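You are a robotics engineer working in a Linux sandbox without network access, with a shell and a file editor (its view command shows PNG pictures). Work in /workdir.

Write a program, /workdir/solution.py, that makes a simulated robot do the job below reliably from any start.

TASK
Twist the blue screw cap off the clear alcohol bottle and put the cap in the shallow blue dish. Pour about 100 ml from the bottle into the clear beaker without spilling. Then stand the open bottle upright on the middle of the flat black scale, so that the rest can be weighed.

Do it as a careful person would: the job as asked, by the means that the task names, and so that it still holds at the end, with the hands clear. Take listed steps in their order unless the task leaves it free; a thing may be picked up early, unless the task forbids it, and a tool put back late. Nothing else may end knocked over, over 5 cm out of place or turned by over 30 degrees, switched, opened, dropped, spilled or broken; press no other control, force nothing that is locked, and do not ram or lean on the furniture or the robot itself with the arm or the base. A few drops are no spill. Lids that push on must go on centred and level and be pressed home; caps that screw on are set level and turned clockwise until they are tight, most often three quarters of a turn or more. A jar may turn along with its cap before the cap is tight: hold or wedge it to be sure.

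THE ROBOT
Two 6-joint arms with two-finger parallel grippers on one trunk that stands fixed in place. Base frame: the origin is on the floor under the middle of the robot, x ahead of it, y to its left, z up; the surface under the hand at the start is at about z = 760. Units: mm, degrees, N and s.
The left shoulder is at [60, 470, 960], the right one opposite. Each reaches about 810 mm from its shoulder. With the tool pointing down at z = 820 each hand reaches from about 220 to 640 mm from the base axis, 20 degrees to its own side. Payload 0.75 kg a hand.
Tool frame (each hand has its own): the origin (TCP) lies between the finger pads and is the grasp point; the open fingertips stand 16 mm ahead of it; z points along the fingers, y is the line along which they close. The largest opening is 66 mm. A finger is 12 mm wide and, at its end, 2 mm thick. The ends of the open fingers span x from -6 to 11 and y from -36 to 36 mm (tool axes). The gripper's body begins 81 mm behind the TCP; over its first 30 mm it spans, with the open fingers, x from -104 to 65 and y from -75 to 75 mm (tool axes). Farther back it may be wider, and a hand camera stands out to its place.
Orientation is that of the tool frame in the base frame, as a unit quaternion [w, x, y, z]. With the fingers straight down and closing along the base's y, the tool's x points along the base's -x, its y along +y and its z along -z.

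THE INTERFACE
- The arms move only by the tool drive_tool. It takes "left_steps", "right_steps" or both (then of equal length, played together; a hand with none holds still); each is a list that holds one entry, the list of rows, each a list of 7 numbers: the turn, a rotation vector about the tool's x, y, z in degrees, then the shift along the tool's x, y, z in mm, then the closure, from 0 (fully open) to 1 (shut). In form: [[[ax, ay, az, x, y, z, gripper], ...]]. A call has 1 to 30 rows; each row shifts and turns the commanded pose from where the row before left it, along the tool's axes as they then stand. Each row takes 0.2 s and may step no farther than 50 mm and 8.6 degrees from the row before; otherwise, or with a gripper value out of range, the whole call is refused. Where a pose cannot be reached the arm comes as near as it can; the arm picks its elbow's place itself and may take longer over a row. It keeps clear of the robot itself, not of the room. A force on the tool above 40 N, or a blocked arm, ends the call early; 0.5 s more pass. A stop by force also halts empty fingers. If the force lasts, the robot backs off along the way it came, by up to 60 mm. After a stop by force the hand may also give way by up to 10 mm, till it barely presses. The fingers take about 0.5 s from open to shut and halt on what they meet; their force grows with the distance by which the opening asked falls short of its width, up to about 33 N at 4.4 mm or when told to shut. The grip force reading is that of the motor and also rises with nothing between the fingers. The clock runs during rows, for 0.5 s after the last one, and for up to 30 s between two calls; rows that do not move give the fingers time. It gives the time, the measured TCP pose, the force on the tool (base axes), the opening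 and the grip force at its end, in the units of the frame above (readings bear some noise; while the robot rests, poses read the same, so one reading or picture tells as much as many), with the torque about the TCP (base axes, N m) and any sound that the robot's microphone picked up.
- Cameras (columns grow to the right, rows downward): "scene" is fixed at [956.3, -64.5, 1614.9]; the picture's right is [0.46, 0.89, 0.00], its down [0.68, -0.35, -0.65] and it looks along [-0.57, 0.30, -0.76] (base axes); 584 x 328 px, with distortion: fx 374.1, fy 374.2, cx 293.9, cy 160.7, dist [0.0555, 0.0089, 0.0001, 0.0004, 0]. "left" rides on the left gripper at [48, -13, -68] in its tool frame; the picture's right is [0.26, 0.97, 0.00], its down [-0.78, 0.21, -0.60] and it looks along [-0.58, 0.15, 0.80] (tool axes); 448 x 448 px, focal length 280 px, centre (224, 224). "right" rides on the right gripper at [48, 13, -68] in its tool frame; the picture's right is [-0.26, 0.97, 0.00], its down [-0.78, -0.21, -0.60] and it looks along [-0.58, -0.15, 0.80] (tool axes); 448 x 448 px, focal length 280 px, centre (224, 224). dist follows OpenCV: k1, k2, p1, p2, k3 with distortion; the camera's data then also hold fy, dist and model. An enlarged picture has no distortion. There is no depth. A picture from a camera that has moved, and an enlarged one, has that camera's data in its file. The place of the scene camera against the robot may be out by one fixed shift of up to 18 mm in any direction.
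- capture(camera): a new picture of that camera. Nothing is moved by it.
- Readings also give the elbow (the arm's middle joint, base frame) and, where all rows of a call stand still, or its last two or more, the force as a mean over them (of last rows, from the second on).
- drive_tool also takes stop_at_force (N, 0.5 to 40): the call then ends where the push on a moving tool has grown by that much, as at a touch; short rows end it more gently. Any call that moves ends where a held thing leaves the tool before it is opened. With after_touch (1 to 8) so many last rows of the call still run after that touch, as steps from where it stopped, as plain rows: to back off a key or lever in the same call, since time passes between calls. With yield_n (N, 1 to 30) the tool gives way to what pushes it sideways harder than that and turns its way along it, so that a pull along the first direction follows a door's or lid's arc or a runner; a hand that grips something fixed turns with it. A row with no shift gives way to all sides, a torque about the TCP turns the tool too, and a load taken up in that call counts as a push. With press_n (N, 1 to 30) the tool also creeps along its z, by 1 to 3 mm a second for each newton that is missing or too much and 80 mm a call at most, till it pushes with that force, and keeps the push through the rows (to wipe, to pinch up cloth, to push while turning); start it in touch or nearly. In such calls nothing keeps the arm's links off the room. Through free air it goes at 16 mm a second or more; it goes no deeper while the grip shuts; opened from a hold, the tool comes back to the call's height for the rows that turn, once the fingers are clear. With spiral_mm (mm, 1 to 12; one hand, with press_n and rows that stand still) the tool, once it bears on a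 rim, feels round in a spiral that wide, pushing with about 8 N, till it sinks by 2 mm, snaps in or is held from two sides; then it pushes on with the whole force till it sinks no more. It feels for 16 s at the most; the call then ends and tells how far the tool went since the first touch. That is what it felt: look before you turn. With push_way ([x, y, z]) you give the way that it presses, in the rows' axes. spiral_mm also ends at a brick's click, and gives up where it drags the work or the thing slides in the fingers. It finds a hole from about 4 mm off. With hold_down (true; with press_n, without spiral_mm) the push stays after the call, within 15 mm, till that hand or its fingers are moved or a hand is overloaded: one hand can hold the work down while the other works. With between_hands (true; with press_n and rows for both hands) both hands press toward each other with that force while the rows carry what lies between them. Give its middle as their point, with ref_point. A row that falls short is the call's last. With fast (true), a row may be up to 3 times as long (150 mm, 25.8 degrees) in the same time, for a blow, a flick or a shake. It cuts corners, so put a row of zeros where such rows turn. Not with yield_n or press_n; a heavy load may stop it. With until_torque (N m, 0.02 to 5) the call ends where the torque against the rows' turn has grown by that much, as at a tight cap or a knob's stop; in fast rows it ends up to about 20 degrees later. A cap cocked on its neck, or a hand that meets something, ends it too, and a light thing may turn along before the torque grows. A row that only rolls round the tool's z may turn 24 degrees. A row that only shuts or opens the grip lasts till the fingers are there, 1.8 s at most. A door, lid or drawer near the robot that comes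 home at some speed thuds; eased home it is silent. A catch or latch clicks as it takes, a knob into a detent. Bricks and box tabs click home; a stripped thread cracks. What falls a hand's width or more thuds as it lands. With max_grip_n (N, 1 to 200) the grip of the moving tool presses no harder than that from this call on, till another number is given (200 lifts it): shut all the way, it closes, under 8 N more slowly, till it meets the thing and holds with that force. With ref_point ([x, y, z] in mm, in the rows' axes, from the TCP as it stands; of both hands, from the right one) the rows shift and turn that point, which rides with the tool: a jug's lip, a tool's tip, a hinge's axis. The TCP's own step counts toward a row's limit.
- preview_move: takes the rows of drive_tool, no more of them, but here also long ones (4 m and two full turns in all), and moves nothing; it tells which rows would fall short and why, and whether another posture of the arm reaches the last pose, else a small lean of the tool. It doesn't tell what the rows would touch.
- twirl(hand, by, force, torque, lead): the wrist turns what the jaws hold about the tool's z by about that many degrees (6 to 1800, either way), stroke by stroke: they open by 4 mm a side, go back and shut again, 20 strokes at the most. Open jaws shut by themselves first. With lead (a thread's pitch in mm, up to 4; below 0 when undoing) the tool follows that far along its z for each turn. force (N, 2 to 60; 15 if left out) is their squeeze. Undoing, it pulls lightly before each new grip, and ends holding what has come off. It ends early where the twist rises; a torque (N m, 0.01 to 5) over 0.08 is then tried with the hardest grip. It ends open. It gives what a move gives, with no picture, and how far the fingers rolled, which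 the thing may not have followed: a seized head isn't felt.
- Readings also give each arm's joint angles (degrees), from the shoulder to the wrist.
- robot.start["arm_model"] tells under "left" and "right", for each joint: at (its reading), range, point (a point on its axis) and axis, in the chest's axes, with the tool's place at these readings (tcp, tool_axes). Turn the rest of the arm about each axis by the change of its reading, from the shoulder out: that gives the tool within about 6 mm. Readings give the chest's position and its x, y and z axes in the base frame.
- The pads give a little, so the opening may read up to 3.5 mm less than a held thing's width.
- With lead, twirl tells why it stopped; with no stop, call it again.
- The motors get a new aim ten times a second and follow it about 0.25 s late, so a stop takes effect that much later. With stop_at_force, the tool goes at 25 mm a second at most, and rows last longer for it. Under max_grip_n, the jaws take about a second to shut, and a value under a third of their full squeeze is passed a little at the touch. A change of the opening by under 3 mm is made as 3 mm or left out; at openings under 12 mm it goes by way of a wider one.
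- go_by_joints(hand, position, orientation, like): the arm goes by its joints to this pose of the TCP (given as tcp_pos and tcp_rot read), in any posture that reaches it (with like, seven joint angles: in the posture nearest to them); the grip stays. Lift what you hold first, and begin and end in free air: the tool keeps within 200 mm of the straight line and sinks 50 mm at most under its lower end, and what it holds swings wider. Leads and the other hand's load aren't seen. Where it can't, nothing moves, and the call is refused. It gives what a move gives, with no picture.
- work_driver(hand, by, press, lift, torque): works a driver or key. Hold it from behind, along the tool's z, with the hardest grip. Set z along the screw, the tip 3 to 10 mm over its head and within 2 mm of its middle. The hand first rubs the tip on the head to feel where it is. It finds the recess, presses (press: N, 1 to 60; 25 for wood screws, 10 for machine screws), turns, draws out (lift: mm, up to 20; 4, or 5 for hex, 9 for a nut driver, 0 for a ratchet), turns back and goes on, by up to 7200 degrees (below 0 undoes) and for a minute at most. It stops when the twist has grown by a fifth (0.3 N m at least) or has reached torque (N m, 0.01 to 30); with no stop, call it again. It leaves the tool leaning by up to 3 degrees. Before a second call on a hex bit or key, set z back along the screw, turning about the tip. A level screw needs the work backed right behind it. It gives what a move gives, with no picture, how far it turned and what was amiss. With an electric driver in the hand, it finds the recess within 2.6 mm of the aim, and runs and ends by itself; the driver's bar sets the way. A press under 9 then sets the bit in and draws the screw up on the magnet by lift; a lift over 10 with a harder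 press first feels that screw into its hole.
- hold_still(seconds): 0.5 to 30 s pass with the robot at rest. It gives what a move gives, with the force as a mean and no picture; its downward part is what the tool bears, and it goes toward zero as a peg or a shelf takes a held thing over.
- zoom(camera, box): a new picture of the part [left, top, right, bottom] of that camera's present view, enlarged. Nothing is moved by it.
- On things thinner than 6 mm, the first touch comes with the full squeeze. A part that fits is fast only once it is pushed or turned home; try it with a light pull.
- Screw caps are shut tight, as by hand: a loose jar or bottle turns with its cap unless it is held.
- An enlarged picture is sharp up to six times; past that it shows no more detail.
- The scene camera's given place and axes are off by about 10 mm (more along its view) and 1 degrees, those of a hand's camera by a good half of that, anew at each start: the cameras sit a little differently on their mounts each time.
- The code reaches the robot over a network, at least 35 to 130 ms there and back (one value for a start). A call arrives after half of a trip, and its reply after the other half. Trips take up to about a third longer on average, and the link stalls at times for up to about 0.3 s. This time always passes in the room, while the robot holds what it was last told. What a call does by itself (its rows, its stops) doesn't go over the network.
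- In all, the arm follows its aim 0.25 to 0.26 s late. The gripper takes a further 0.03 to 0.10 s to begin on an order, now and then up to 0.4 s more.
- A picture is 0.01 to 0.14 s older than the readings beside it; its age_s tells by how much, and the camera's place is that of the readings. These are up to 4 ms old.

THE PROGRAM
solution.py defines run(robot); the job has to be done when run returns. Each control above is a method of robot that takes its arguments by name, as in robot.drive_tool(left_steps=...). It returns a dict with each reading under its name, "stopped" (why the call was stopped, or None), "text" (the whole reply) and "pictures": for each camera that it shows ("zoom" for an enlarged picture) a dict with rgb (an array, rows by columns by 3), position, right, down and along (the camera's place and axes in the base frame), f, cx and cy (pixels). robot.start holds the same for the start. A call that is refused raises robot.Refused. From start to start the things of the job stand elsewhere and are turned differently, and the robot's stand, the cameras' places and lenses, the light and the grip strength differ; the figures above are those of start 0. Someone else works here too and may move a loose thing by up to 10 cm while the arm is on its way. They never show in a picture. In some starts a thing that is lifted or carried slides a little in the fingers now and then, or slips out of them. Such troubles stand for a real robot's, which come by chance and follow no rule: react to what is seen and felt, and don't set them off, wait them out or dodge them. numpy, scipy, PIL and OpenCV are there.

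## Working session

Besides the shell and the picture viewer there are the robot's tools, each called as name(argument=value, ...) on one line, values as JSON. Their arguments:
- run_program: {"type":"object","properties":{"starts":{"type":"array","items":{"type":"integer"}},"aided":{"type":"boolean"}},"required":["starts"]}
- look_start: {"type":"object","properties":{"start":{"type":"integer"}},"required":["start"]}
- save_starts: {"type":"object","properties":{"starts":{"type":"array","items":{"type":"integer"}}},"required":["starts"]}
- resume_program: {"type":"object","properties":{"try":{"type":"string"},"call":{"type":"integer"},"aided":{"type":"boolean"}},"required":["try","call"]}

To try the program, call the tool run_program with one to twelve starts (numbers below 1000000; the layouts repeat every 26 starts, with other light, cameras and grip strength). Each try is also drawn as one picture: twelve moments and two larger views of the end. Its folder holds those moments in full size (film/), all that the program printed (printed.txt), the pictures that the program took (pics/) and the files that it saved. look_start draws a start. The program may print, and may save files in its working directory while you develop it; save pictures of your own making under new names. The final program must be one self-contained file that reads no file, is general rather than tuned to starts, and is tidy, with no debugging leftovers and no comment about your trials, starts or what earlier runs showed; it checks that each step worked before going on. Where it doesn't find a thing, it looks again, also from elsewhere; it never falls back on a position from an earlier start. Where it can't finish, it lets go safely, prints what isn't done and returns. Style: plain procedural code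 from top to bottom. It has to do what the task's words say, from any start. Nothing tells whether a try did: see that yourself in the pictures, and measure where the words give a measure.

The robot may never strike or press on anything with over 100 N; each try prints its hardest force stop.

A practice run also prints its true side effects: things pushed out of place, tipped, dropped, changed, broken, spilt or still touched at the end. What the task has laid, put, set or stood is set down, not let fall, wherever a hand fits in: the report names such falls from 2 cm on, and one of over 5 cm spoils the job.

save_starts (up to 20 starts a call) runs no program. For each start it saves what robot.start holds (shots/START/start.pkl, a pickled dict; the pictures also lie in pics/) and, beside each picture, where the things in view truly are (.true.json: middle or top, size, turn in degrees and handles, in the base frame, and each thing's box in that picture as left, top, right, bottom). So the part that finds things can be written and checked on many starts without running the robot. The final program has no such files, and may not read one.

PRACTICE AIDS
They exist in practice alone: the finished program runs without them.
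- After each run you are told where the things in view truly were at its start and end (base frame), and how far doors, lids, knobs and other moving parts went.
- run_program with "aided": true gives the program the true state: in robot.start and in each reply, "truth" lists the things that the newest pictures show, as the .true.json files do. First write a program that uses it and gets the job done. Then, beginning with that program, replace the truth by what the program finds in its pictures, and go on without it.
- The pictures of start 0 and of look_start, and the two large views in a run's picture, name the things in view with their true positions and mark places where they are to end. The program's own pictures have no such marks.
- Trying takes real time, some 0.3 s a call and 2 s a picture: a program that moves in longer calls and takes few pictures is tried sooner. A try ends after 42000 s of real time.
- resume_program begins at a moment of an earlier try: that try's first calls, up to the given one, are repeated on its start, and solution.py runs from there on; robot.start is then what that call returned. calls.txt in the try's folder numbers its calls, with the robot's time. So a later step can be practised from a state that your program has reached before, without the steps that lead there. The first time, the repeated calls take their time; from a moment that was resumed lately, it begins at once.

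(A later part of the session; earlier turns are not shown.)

```bash
cd /workdir; cat src/e_steps.py src/f_run.py
```

```text
# ---------------------------------------------------------------- taking the bottle

def on_axis(thing, height):
    return thing.pos + height * thing.rot[:, 2]


def aligned(thing, rot):
    """An orientation that is meant for an upright thing, leaned as the thing is seen to lean."""
    return swing(UP, thing.rot[:, 2]) @ rot


def pinch_cap(thing, outline, height):
    """Steer the left hand down onto the cap, as steeply as it reaches, and shut it `height` above the thing's foot."""
    azimuth, above = azimuth_of(thing.pos - SHOULDER["left"]), on_axis(thing, height + 60)
    pitch = next((p for p in range(90, 45, -5) if reachable("left", above, pointing(azimuth, p), 20)), 45)
    rot = aligned(thing, pointing(azimuth, pitch))
    for standoff, wide in ((50, 22), (22, 10), (0, 6)):
        reach("left", on_axis(thing, height) - standoff * rot[:, 2], rot, within=1.5 + standoff / 10)
        thing = look(picture("left"), outline, thing, wide, enough=0.55)
    reach("left", on_axis(thing, height), rot)
    set_grip("left", 1)
    if not holds("left"):
        raise Trouble("the left hand missed the cap")
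    return thing


def lift_bottle():
    """The left hand lifts the bottle by its cap to where both hands reach it well."""
    bottle = pinch_cap(find("bottle"), cap_outline, LIFT_H)
    pos, rot = me.pickup = pose("left")
    me.loaded = "left"
    reach("left", pos + UP * 30, rot, within=5, step=12)
    azimuth, meeting = azimuth_of(pos - SHOULDER["left"]), MEETING + UP * (LIFT_H + bottle.pos[2] - TABLE)
    lifted = pos - 15 * heading(azimuth) + UP * (meeting[2] - pos[2])
    go("left", (lifted, rot), (meeting, turn(UP * (azimuth_of(meeting - SHOULDER["left"]) - azimuth)) @ rot), step=15)


def grip_body(bottle, outline):
    """The body is wider than the jaws: they pass round the shoulder, slide down and hold it behind their tips."""
    azimuth, seen_by_left = azimuth_of(bottle.pos - SHOULDER["right"]), bottle
    jump("right", on_axis(bottle, 165) - 190 * heading(azimuth), pointing(azimuth, 15))
    for height, ahead, pitch, wide, lean in ((130, -120, 15, 45, 4), (145, -65, 10, 15, 3),
                                             (152, -15, 4, 10, 0.5), (150, GRIP_DEPTH, 4, 8, 0.5)):
        rot = aligned(bottle, pointing(azimuth, pitch))
        reach("right", on_axis(bottle, height) + ahead * rot[:, 2], rot, within=1 + abs(ahead) / 15)
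        bottle = look(picture("right"), outline, bottle, wide, lean, enough=0.35)
    reach("right", on_axis(bottle, 145) + GRIP_DEPTH * rot[:, 2], rot, within=1)
    reach("right", on_axis(bottle, GRIP_H) + GRIP_DEPTH * rot[:, 2], rot, within=3, tries=2, step=6)
    set_grip("right", 1)
    if not holds("right"):
        raise Trouble("the right hand missed the bottle")
    me.held = pose("right")[1].T @ aligned(bottle, turn(UP * azimuth))
    me.shift = held_point() - on_axis(seen_by_left, GRIP_H)
    me.loaded = "right"


def hand_over():
    grip_body(Sighting(pose("left")[0] - UP * LIFT_H, LEVEL, 1), bottle_outline)
    set_grip("left", 0)
    raise_left()


def take_open_bottle():
    bottle = find("open bottle")
    grip_body(bottle, open_outline)
    reach("right", *upright_at(bottle.pos + UP * 45, bottle), within=6, step=12)
    wait_over_scale()


def held_point():
    pos, rot = pose("right")
    return pos - GRIP_DEPTH * rot[:, 2]


def held_bottle():
    """Where the left camera is to expect the bottle in the right hand."""
    rot = pose("right")[1] @ me.held
    return Sighting(held_point() - me.shift - GRIP_H * rot[:, 2], rot, 1)


def see_held_bottle(outline, wide):
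    """Measure the held bottle with the left camera, which takes up both arms' errors and any sliding in the jaws."""
    pic = picture("left", on_axis(held_bottle(), 115), 90 + wide)
    before = held_bottle()
    bottle = look(pic, outline, before, wide, 3, enough=0.35)
    me.held = pose("right")[1].T @ swing(before.rot[:, 2], bottle.rot[:, 2]) @ before.rot
    me.shift = held_point() - on_axis(bottle, GRIP_H)
    return held_bottle()


def holding(foot, axes):
    """The right tool's pose that brings the bottle to this pose."""
    rot = axes @ me.held.T
    return foot + GRIP_H * axes[:, 2] + me.shift + GRIP_DEPTH * rot[:, 2], rot


def upright_at(foot, ground):
    return holding(foot, aligned(ground, turn(UP * azimuth_of(foot - SHOULDER["right"]))))


def pan_of(scale, height=0.0):
    return scale.pos + scale.rot @ [PAN_SHIFT, 0, SCALE_H + height]


def wait_over_scale():
    reach("right", *upright_at(pan_of(me.seen["scale"], 36), me.seen["scale"]), within=6, step=15)


# ---------------------------------------------------------------- the cap

def capped(bottle):
    """Whether the bottle's top is blue, as seen from above."""
    pic = picture("left", on_axis(bottle, CAP_TOP), 40)
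    top = np.array([on_axis(bottle, CAP_TOP - 4) + 7 * heading(angle) for angle in range(0, 360, 30)])
    return np.median(sample(pic["navy"], project(pic, top)[None])) > 18


def unscrew():
    bottle = held_bottle()
    go("left", viewpoint(on_axis(bottle, 150), azimuth_of(bottle.pos - SHOULDER["left"]), 58, 210))
    bottle = see_held_bottle(bottle_outline, 25)
    if not capped(bottle):
        return me.done.add("uncap")
    pinch_cap(bottle, cap_outline, TWIST_H)
    for _ in range(3):
        for back, on in ((160, -320), (320, -160)):
            set_grip("left", 0.25)
            roll("left", back)
            set_grip("left", 1)
            roll("left", on)
        pos, rot = pose("left")
        apart = pos[2] - held_point()[2]
        go("left", (pos - 20 * rot[:, 2], rot), step=5, learn=False)
        if not holds("left"):
            raise Trouble("the left hand lost the cap")
        if pose("left")[0][2] - held_point()[2] > apart + 9:
            me.done.add("uncap")
            reach("left", pos - 45 * rot[:, 2], rot, within=6)
            return wait_over_scale()
        go("left", (pos, rot), step=5, learn=False)
    raise Trouble("the cap does not come loose")


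def pick_up_cap():
    cap = find("cap")
    pinch_cap(cap, loose_cap_outline, TWIST_H - CAP_LOW)
    raise_left()


def over_dish(dish):
    """Where the left tool lets go of the cap. It comes in low from the near side, below what overhangs the dish."""
    azimuth = azimuth_of(dish.pos - SHOULDER["left"])
    for pitch, inset in [(p, 12) for p in range(55, 30, -5)] + [(35, i) for i in range(15, 45, 5)]:
        rot = aligned(dish, pointing(azimuth, pitch))
        lowest = (TWIST_H - CAP_LOW) * np.sin(np.radians(pitch)) + CAP_R * np.cos(np.radians(pitch))
        pos = on_axis(dish, DISH_FLOOR + lowest + inset / 4) - 12 * heading(0) - inset * heading(azimuth)
        if reachable("left", pos, rot, spare=5):
            return pos, rot
    raise Trouble("the dish is out of the left hand's reach")


def place_cap():
    dish = find("dish")
    for standoff, wide in ((150, 25), (70, 12), (25, 8)):
        pos, rot = over_dish(dish)
        reach("left", pos - standoff * rot[:, 2] + UP * standoff / 5, rot, within=standoff / 8)
        dish = look(picture("left"), dish_outline, dish, wide, 2)
    reach("left", *over_dish(dish), within=2.5, tries=2, step=8)
    set_grip("left", 0.25)
    pos, rot = pose("left")
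    go("left", (pos + UP * 16 - 4 * rot[:, 2], rot), step=5, learn=False)
    raise_left()
    set_grip("left", 0)
    check_cap()


def check_cap():
    """The cap shows as a dark blue patch in the pale dish, whichever way up it lies."""
    dish = find("dish")
    pic = picture("left", on_axis(dish, 12), 80)
    grid = np.array([[x, y, 12] for x in range(-50, 51, 2) for y in range(-50, 51, 2) if np.hypot(x, y) < 50])
    navy = sample(pic["navy"], project(pic, grid @ dish.rot.T + dish.pos)[None])
    if np.mean(navy > np.median(navy) + 14) < 0.04:
        raise Trouble("the cap is not in the dish")
    me.done.add("cap")


# ---------------------------------------------------------------- pouring

def tilted(beaker, tilt, back=0.0):
    """The right tool's pose for the bottle tilted over the beaker, its lip as low as its foot and the rim allow."""
    ground = aligned(beaker, turn(UP * POUR_WAY))
    axes = ground @ turn([0, tilt, 0])
    lip_over_foot = MOUTH_H * np.cos(np.radians(tilt)) + (BODY_R - MOUTH_R) * np.sin(np.radians(tilt))
    lip = beaker.pos + ground @ [-14 - back, 0, max(BEAKER_H + 24, lip_over_foot + 36) + 0.25 * back]
    return holding(lip - axes @ [MOUTH_R, 0, MOUTH_H], axes @ turn(UP * 55))


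def watch(beaker):
    """Put the left camera where it sees the beaker and the pouring bottle from the side."""
    target = on_axis(beaker, BEAKER_H) - 50 * heading(POUR_WAY)
    for more in range(14):
        pos, rot = viewpoint(target, -72 + 2 * more, 27, 235 + 9 * more)
        if reachable("left", pos, rot, spare=10):
            return go("left", (pos, rot))
    raise Trouble("the left hand can't get near enough to watch the beaker")


def see_beaker(beaker, wide, enough=0.55):
    me.seen["beaker"] = look(picture("left", on_axis(beaker, 50), 135), beaker_outline, beaker, wide, 2, enough)
    return me.seen["beaker"]


def far_wall(beaker):
    """A new picture of the beaker's far wall, unrolled: one row for each of LEVELS."""
    pic = picture("left", on_axis(beaker, 45), 75)
    away = azimuth_of(beaker.rot.T @ (beaker.pos - pic["position"]))
    ring = np.array([(BEAKER_R - 0.9) * heading(away + angle) for angle in range(-54, 55, 2)])
    points = (ring + LEVELS[:, None, None] * UP) @ beaker.rot.T + beaker.pos
    return sample(pic["rgb"].astype(np.float32), project(pic, points))


def volume_in(beaker, empty):
    """Above the liquid, the wall between the drops still looks as it did when empty; below, none of it does."""
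    wall = far_wall(beaker)
    gain = np.median(wall[LEVELS > 40].sum(2) / (empty[LEVELS > 40].sum(2) + 1))
    change = np.linalg.norm(cv2.GaussianBlur(wall / gain - empty, (0, 0), 1), axis=2)
    same = np.exp(-(change / 9) ** 2).mean(1)
    return ML_PER_MM * LEVELS[np.argmax(np.cumsum(0.12 - np.minimum(same, 0.24)))]


def run_in(beaker, empty, tilt):
    """Tip the bottle on for a thin, steady stream until, with what is still to run, there is enough. Gives the tilt."""
    times, volumes = [], []
    while tilt < 105 and len(times) < 120:
        volumes.append(volume_in(beaker, empty))
        times.append(me.reading["time"])
        ago = np.array(times) - times[-1]
        recent = ago >= min(-1.6, ago[-2:][0])
        flow = np.clip(np.polyfit(ago[recent], np.array(volumes)[recent], 1)[0], 0, 24) if len(times) > 1 else 0
        volume = np.mean((volumes - flow * ago)[recent])
        if volume + 0.8 * flow >= WANTED_ML:
            break
        if flow < min(11, (WANTED_ML - volume) / 3) or volume < 10:
            tilt += 3 if volume < 10 else 1.2
            go("right", tilted(beaker, tilt), settle=False)
        else:
            me.reading = me.robot.hold_still(seconds=0.5)
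    return tilt


def pour():
    beaker = find("beaker")
    watch(beaker)
    beaker = see_beaker(beaker, 20)
    go("right", tilted(beaker, 18, 100), tilted(beaker, 36, 50), step=15, degrees=4)
    see_held_bottle(open_outline, 40)
    for tilt in (42, DRY_TILT):
        go("right", tilted(beaker, tilt), step=10, degrees=3)
        see_held_bottle(open_outline, 12)
    beaker = see_beaker(beaker, 12)
    reach("right", *tilted(beaker, DRY_TILT), within=3, step=10)
    empty, tilt = far_wall(beaker), DRY_TILT
    for _ in range(4):
        go("right", tilted(beaker, tilt), step=15, degrees=4, settle=False)
        tilt = run_in(beaker, empty, tilt) - 3
        go("right", tilted(beaker, tilt - 12), tilted(beaker, DRY_TILT), degrees=7.5)
        me.reading = me.robot.hold_still(seconds=1.5)
        volume = volume_in(beaker, empty)
        if volume > 0.87 * WANTED_ML:
            break
    else:
        raise Trouble(f"only about {volume:.0f} ml came into the beaker")
    print(f"About {volume:.0f} ml are in the beaker.")
    me.done.add("pour")
    leave_beaker()
    raise_left()


def leave_beaker():
    tilt = np.degrees(np.arccos(held_bottle().rot[2, 2]))
    way_out = [tilted(me.seen["beaker"], t, back) for t, back in ((42, 0), (36, 50), (18, 100)) if t < tilt]
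    if way_out:
        go("right", *way_out, step=15, degrees=4)
    wait_over_scale()


# ---------------------------------------------------------------- the scale

def stand_on_scale():
    scale = find("scale")
    for height, wide in ((36, 30), (15, 12)):
        see_held_bottle(open_outline, wide)
        reach("right", *upright_at(pan_of(scale, height), scale), within=2.5, tries=2, step=12)
    scale = look(picture("left", on_axis(scale, SCALE_H), 200), scale_outline, scale, 8, 0.3)
    see_held_bottle(open_outline, 10)
    set_down("right", *upright_at(pan_of(scale, 5), scale))
    withdraw_right()
    me.seen["open bottle"] = Sighting(pan_of(scale), scale.rot, 1)
    check_bottle()


def check_bottle():
    scale = find("scale")
    bottle = spot("left", "open bottle", pan_of(scale), 40)
    if bottle.match < 0.5 or gap(bottle.pos, pan_of(scale)) > 22:
        raise Trouble("the bottle does not stand on the middle of the scale")
    me.done.add("scale")


# ---------------------------------------------------------------- the job

GOALS = {"find": "find the bottle, the dish, the beaker and the scale", "uncap": "twist the cap off",
         "cap": "put the cap in the dish", "pour": "pour 100 ml into the beaker",
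         "scale": "stand the bottle on the scale"}


def next_step():
    """What is to be done now, given what is done and what the hands hold."""
    if "find" not in me.done:
        return survey
    if "uncap" not in me.done:
        return unscrew if holds("right") else hand_over if holds("left") else lift_bottle
    if "cap" not in me.done:
        return place_cap if holds("left") else pick_up_cap
    if not holds("right"):
        return take_open_bottle
    return stand_on_scale if "pour" in me.done else pour


def back_off():
    """After a mishap: keep hold of what is carried, bring the bottle upright and take the hands away."""
    if me.loaded and not holds(me.loaded):
        me.loaded = None
    for hand in SHOULDER:
        go(hand, pose(hand), learn=False)
    if not holds("right"):
        withdraw_right()
    elif "uncap" in me.done:
        leave_beaker()
    if me.loaded != "left":
        if not (holds("left") and "uncap" in me.done):
            set_grip("left", 0)
        raise_left()


def let_go():
    """Set down what the hands still hold: the left one where the bottle first stood, the right one on the scale."""
    if holds("left"):
        pos, rot = me.pickup
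        go("left", (pos + UP * 75, rot), step=15)
        pos = pos + UP * (12 if me.loaded == "left" else 12 + TWIST_H - CAP_LOW - LIFT_H)
        go("left", (pos, rot), step=15)
        set_down("left", pos, rot)
        raise_left()
    if holds("right"):
        wait_over_scale()
        set_down("right", *upright_at(pan_of(me.seen["scale"], 15), me.seen["scale"]))
        withdraw_right()


def attempt(step):
    try:
        step()
        return True
    except (Trouble, me.robot.Refused) as trouble:
        print(f"{step.__name__}: {trouble}")
        return False


def run(robot):
    me.robot, me.reading, me.loaded = robot, robot.start, None
    me.aim = {hand: pose(hand) for hand in SHOULDER}
    me.closure = {hand: 0 for hand in SHOULDER}
    me.slack = {hand: SLACK.copy() for hand in SHOULDER}
    me.view, me.mount_error, me.seen, me.done = {}, {}, {}, set()
    note_cameras(robot.start["pictures"])

    mishaps = []
    while len(me.done) < len(GOALS):
        step = next_step()
        if attempt(step):
            continue
        mishaps.append(step)
        attempt(back_off) or attempt(back_off)
        if mishaps.count(step) > 3:
            attempt(let_go) or attempt(let_go)
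            print("Not done:", "; ".join(text for goal, text in GOALS.items() if goal not in me.done))
            return
    park("left")
    print("Done.")
```

```bash
cd /workdir; cat dev/hook.py; echo ------; cat mk2.sh; echo -----; cat dev/off.py; echo -----; cat dev/walls2.py; echo ----; cat dev/ctl2.py; echo ----; cat dev/u1.py; echo ---; cat dev/u2.py; ls runs | tail -30
```

```text
# dev hooks
import pickle, inspect
np.set_printoptions(precision=1, suppress=True, linewidth=200)
DEV = SimpleNamespace(n=0, truth={}, verbose=True)
def _ri(v): return np.round(np.asarray(v)).astype(int)
class _Robot:
    def __init__(s, r): s.r = r; s.start = r.start; s.Refused = r.Refused; s.calls = 0
    def __getattr__(s, k):
        def f(**kw):
            s.calls += 1
            r = getattr(s.r, k)(**kw)
            if r.get("pictures"):
                for t in r.get("truth") or []: DEV.truth[t["name"]] = t
            elif r.get("truth"):
                for t in r["truth"]: DEV.truth[t["name"]] = t
            extra = [l for l in r["text"].split("\n") if not l.startswith(("left_", "right_", "time", "chest")) and "joints allow" not in l]
            extra = [l for l in extra if not l.startswith(("stops so far", "stopped in"))]
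            if extra and not r.get("pictures"): print("   TEXT", extra)
            return r
        return f
def tru():
    return " ".join(f"{n[:4]}{_ri(t['centre'])}/{t['tilt']}" for n in ("alcohol bottle", "lid") for t in [DEV.truth.get(n)] if t)
def _who(): return next((f.function for f in inspect.stack(0)[2:] if f.function not in ("go", "jump", "set_grip", "reach", "look", "spot", "<genexpr>", "hints")), "")
_locate, _go, _jump, _set_grip = locate, go, jump, set_grip
def overlay(pic, items):
    im = pic["rgb"].copy(); m = pic["free"] < 0.5; im[m] = im[m] // 2 + np.array([40, 0, 40], np.uint8)
    for o, f in items:
        for u, v in strokes_in_picture(pic, o, f.pos, f.rot)[1]:
            if abs(u) < 2000 and abs(v) < 2000: cv2.circle(im, (int(u + .5), int(v + .5)), 1, (0, 255, 0) if f.match > .55 else (255, 0, 0), -1)
    return im
def locate(pic, outline, pos, *a, **k):
    f = _locate(pic, outline, pos, *a, **k)
    if pic["grey"].shape[1] == 448 or f.match > .5:
        DEV.n += 1; cv2.imwrite(f"fit_{DEV.n:02d}_{outline.__name__[:-8]}.jpg", overlay(pic, [(outline, f)])[:, :, ::-1])
        print(f"#{me.robot.calls} see {DEV.n} {_who()} {outline.__name__[:-8]} m={f.match:.2f} pos={_ri(f.pos)} d={f.pos - pos} lean={f.rot[:2, 2] * 57.3}")
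    return f
def _say(tag, hand, target):
    p, R = pose(hand); r = me.reading
    print(f"#{me.robot.calls} {tag} {_who()} t={r['time']:.0f} {hand[0]} {_ri(p)} miss={_ri(p - target[0])} {np.linalg.norm(turn_of(R @ target[1].T)):.1f} F={_ri(r[hand + '_force'])} w={width(hand):.1f} {tru()}")
def go(hand, *path, **k):
    try: _go(hand, *path, **k)
    finally: _say("go", hand, path[-1])
def jump(hand, pos, rot, **k):
    try: _jump(hand, pos, rot, **k)
    finally: _say("jump", hand, (pos, rot))
def set_grip(hand, c):
    _set_grip(hand, c); _say(f"grip{c}", hand, pose(hand))
def dump(tag, **extra):
    pickle.dump((me.robot.calls, {k: (v if k != "seen" else {n: tuple(s) for n, s in v.items()}) for k, v in vars(me).items() if k not in ("robot", "reading", "view")} | {"view": {c: dict(v, rgb=np.zeros(v["rgb"].shape[:2] + (0,))) for c, v in me.view.items()}}, {k: tuple(v) for k, v in extra.items()}), open(f"state_{tag}.pkl", "wb"))
    print("STATE", tag, me.robot.calls)

import sys as _sys
_print = print
def print(*a, **k):
    with open("log.txt", "a") as f: _print(*a, **k, file=f)
def restore(robot, blob):
    import base64
    n, st, extra = pickle.loads(base64.b64decode(blob))
    me.robot = _Robot(robot); me.robot.calls = n
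    for k, v in st.items(): setattr(me, k, v)
    me.seen = {k: Sighting(*v) for k, v in me.seen.items()}; me.reading = robot.start
    return {k: Sighting(*v) for k, v in extra.items()}

_volume_in, _far_wall, _attempt, _run, _picture = volume_in, far_wall, attempt, run, picture
DEV.walls = []
def far_wall(beaker):
    w = _far_wall(beaker); DEV.walls.append((me.reading["time"], w.astype(np.uint8))); return w
def volume_in(beaker, empty):
    v = _volume_in(beaker, empty); print(f"#{me.robot.calls} vol t={me.reading['time']:.2f} {v:.0f}"); return v
def attempt(step):
    print("STEP", step.__name__); dump(f"{me.robot.calls:03d}_{step.__name__}")
    ok = _attempt(step)
    if not ok: _print("MISHAP", step.__name__, me.robot.calls); print("MISHAP")
    if step is pour: pickle.dump(DEV.walls, open("walls.pkl", "wb"))
    if ok and step is stand_on_scale:
        s = me.seen["scale"]; cv2.imwrite("display.jpg", picture("left", s.pos + s.rot @ [-85, 0, 18], 50)["rgb"][:, :, ::-1])
    return ok
def run(robot):
    if "BLOB" not in globals(): return _run(_Robot(robot))
    restore(robot, BLOB); fails = 0
    while len(me.done) < len(GOALS) and fails < 3:
        if not attempt(next_step()): fails += 1; attempt(back_off)
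------
cat src/*.py "$@" > solution.py
-----
import sys,glob,json,os,time; sys.path.insert(0,'/workdir')
import numpy as np,cv2
np.set_printoptions(precision=1,suppress=True,linewidth=170)
from lay2 import L
exec(''.join(open(f).read() for f in sorted(glob.glob('/workdir/src/*.py'))))
def load(f):
    d=json.load(open(f[:-4]+'.json')); d['rgb']=cv2.imread(f)[:,:,::-1].copy(); return d
def tool_of(pic,hand):
    side=MIRROR[hand]; along=unit([-0.5769,-0.1531*side,0.8024]); down=unit(np.cross(along,[-0.256*side,0.9667,0]))
    axes=np.column_stack([np.cross(down,along),down,along])
    rot=Rotation.from_matrix(np.column_stack([pic['right'],pic['down'],pic['along']])@axes.T).as_matrix()
    return pic['position']-rot@[47.5,12.6*side,-68.1],rot
def true(start):
    th=L[start%26]; g=lambda *ns:[np.array([*th[n].get('centre',th[n].get('top'))[:2],760.]) for n in ns if n in th][0]
    return dict(bottle=g('alcohol bottle','lid'),byaw=th['lab beaker']['yaw']+180,beaker=g('lab beaker')+2*heading(th['lab beaker']['yaw']),dish=g('spare blue dish','spare dish'),scale=g('bench scale pan')-[18,0,0])
def overlay(pic,items,S=1,mask=True):
    im=pic['rgb'].copy()
    if mask: im[pic['free']<0.5]=im[pic['free']<0.5]//2+np.array([40,0,40],np.uint8)
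    im=cv2.resize(im,None,fx=S,fy=S,interpolation=cv2.INTER_CUBIC)
    for o,f in items:
        for u,v in strokes_in_picture(pic,o,f.pos,f.rot)[1]: cv2.circle(im,(int((u+.5)*S),int((v+.5)*S)),0 if S<1.5 else 1,(0,255,0) if f.match>.6 else (255,0,0),-1)
    return im
def sheet(ims,cols,out='/tmp/m.png',scale=1):
    H=max(i.shape[0] for i in ims);W=max(i.shape[1] for i in ims)
    ims=[cv2.copyMakeBorder(i,0,H-i.shape[0],0,W-i.shape[1],0) for i in ims]
    ims=ims+[ims[0]*0]*(-len(ims)%cols)
    m=np.vstack([np.hstack(ims[i:i+cols]) for i in range(0,len(ims),cols)])
    cv2.imwrite(out,cv2.resize(m,None,fx=scale,fy=scale,interpolation=cv2.INTER_AREA)[:,:,::-1])
def label(im,t): cv2.putText(im,t,(4,16),0,0.5,(255,255,0),1); return im
def pic_of(d,call):
    calls=[int(l.split()[0]) for l in open(d+'/calls.txt') if l.split()[-1] in('capture','zoom')]
    files=[f for f in sorted(glob.glob(d+'/pics/*.png')) if not os.path.basename(f).startswith('000')]
    return load(files[calls.index(call)])
-----
exec(open('/workdir/dev/off.py').read())
import pickle
def level(wall,empty):
    gain = np.median(wall[LEVELS > 40].sum(2) / (empty[LEVELS > 40].sum(2) + 1))
    change = np.linalg.norm(cv2.GaussianBlur(wall / gain - empty, (0, 0), 1.5), axis=2)
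    least = np.percentile(change, 20, axis=1)
    thr = 2*np.percentile(least[LEVELS > 40],30)+1.5
    return np.argmax(np.cumsum(np.clip(least/thr - 1, -0.4, 0.8))), least, thr
rows=[]; NW=int(os.environ.get("NW",11))
for r in sys.argv[1:]:
    W=pickle.load(open(r+'/walls.pkl','rb')); empty=W[0][1].astype(np.float32); ims=[]; o=[]
    for t,w in W[1:]:
        k,least,thr=level(w.astype(np.float32),empty); o.append(f"{LEVELS[k]*3.45:.0f}")
        im=w.copy(); im[k,:6]=(255,0,0); im[72,-3:]=(255,255,0)
        g=np.zeros((150,28,3),np.uint8); g[np.arange(28)[None]<least[:,None]*1.5]=200; g[:,min(int(thr*1.5),27)]=(255,0,0)
        ims.append(np.hstack([im,g])[::-1])
    print(r,' '.join(o),f'thr {thr:.1f}')
    rows.append(label(cv2.resize(np.hstack(ims[-NW:]),None,fx=1.6,fy=1.1),r[5:]))
sheet(rows,1)
----
import sys; sys.path.insert(0,'/workdir/dev')
from ctl import W, np
def vol(w):
    t,h=w.level(); v=h*3.45
    if v<w.blind: return 0
    return v+(w.r.uniform(0,25) if w.q[-1]>2 and w.r.random()<.12 else 0)+(3 if w.q[-1]>2 else 0)
def pour(w,FAST,MID,LEAD,CAP,DIV):
    w.blind=w.r.choice([20,30,35,50]); tilt=48
    for n in range(4):
        w.tilt(tilt,1 if n==0 else 7); T=[];V=[]
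        while tilt<100:
            t=w.t; v=vol(w)
            if v==0:
                tilt+=FAST; w.tilt(tilt,1); continue
            T.append(t);V.append(v); ago=np.array(T[-3:])-t
            flow=np.clip(np.polyfit(ago,V[-3:],1)[0],0,24) if len(T)>1 else (15 if n==0 else 0)
            v=np.mean(V[-3:]-flow*ago)
            if v+LEAD*flow>=100: break
            if flow<min(CAP,(100-v)/DIV): tilt+=MID; w.tilt(tilt,1)
            else: w.call(); w.run(.5); w.call()
        peak=tilt; tilt-=3; w.tilt(48,4); w.run(2.2)
        if vol(w)>88: break
    q=np.array(w.q)
    return w.V0-w.V,n+1,((q>0.01)&(q<3)).sum()*.05,(q>0.01).sum()*.05,q.max(),peak+w.b
for P in [(3,1.2,.8,11,3),(2.5,1.2,.8,11,3),(2.5,1.5,.5,12,2.5),(2.5,1.5,.5,12,2),(2.5,1.2,.4,12,2),(2.5,1.8,.6,12,2)]:
    o=np.array([pour(W(i),*P) for i in range(150)])
    print(P,f"ml {o[:,0].mean():.0f}±{o[:,0].std():.1f} [{o[:,0].min():.0f},{o[:,0].max():.0f}] portions {o[:,1].mean():.2f} drip {o[:,2].mean():.1f}s flow {o[:,3].mean():.1f}s qmax {o[:,4].mean():.0f}/{o[:,4].max():.0f} peak {o[:,5].mean():.0f}")
----

def tell(tag):
    b, l = DEV.truth["alcohol bottle"], DEV.truth["lid"]
    pl, Rl = pose("left"); pr, Rr = pose("right")
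    if not hasattr(DEV, "R0"): DEV.R0, DEV.p0, DEV.l0 = Rr, pr, pl
    print(f"T {tag:>6} bot{np.array(b['centre'])} y{b['yaw']:.0f} t{b['tilt']} lid{np.array(l['centre'])} y{l['yaw']:.0f} t{l['tilt']} L{pl - DEV.l0} R{pr - DEV.p0} {turn_of(DEV.R0.T @ Rr)} w{width('left'):.1f}/{width('right'):.1f}")
def run(robot):
    restore(robot, BLOB)
    bottle = held_bottle()
    go("left", viewpoint(on_axis(bottle, 150), azimuth_of(bottle.pos - SHOULDER["left"]), 58, 210))
    bottle = see_held_bottle(bottle_outline, 25)
    print(DEV.truth["lid"], DEV.truth["alcohol bottle"])
    tell("before")
    pinch_cap(bottle, cap_outline, TWIST_H)
    DEV.l0 = pose("left")[0]
    tell("pinch")
    try:
        for back, on in ((160, -320), (320, -160)):
            set_grip("left", 0.25); tell("open")
            roll("left", back); tell("back")
            set_grip("left", 1); tell("shut")
            for a in range(0, on, -40):
                roll("left", -40); tell(str(a - 40))
    except Trouble as t:
        print(t); tell("stop")
---

def run(robot):
    restore(robot, BLOB)
    print("mount", me.mount_error)
    bottle = held_bottle()
    go("left", viewpoint(on_axis(bottle, 150), azimuth_of(bottle.pos - SHOULDER["left"]), 58, 210))
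    thing = see_held_bottle(bottle_outline, 25)
    rot = aligned(thing, pointing(azimuth_of(thing.pos - SHOULDER["left"]), 90))
    for standoff, wide in ((50, 22), (22, 10), (0, 6)):
        reach("left", on_axis(thing, TWIST_H) - standoff * rot[:, 2], rot, within=1.5 + standoff / 10)
        thing = look(picture("left"), cap_outline, thing, wide, enough=0.55)
    at = 0
    for a in (0, 80, 160, 80, 0, -80, -160):
        if a != at: roll("left", a - at)
        at = a
        s = look(picture("left"), cap_outline, thing, 12, enough=0.3)
        p, R = pose("left")
        print("T", a, "tool", R.T @ (on_axis(s, CAP_TOP) - p), "world", on_axis(s, CAP_TOP), "tcp", p, s.match, tru(), me.reading["left_joint angles"])
027_start9
028_start9
029_start9
030_start13
030_start14
030_start19
030_start8
031_start12
031_start19
031_start8
031_start9
032_start9
033_start12
033_start19
033_start8
033_start9
034_start100
034_start101
034_start102
034_start103
034_start104
034_start105
034_start106
034_start107
034_start108
034_start109
034_start110
034_start111
035_start103
036_start103
```

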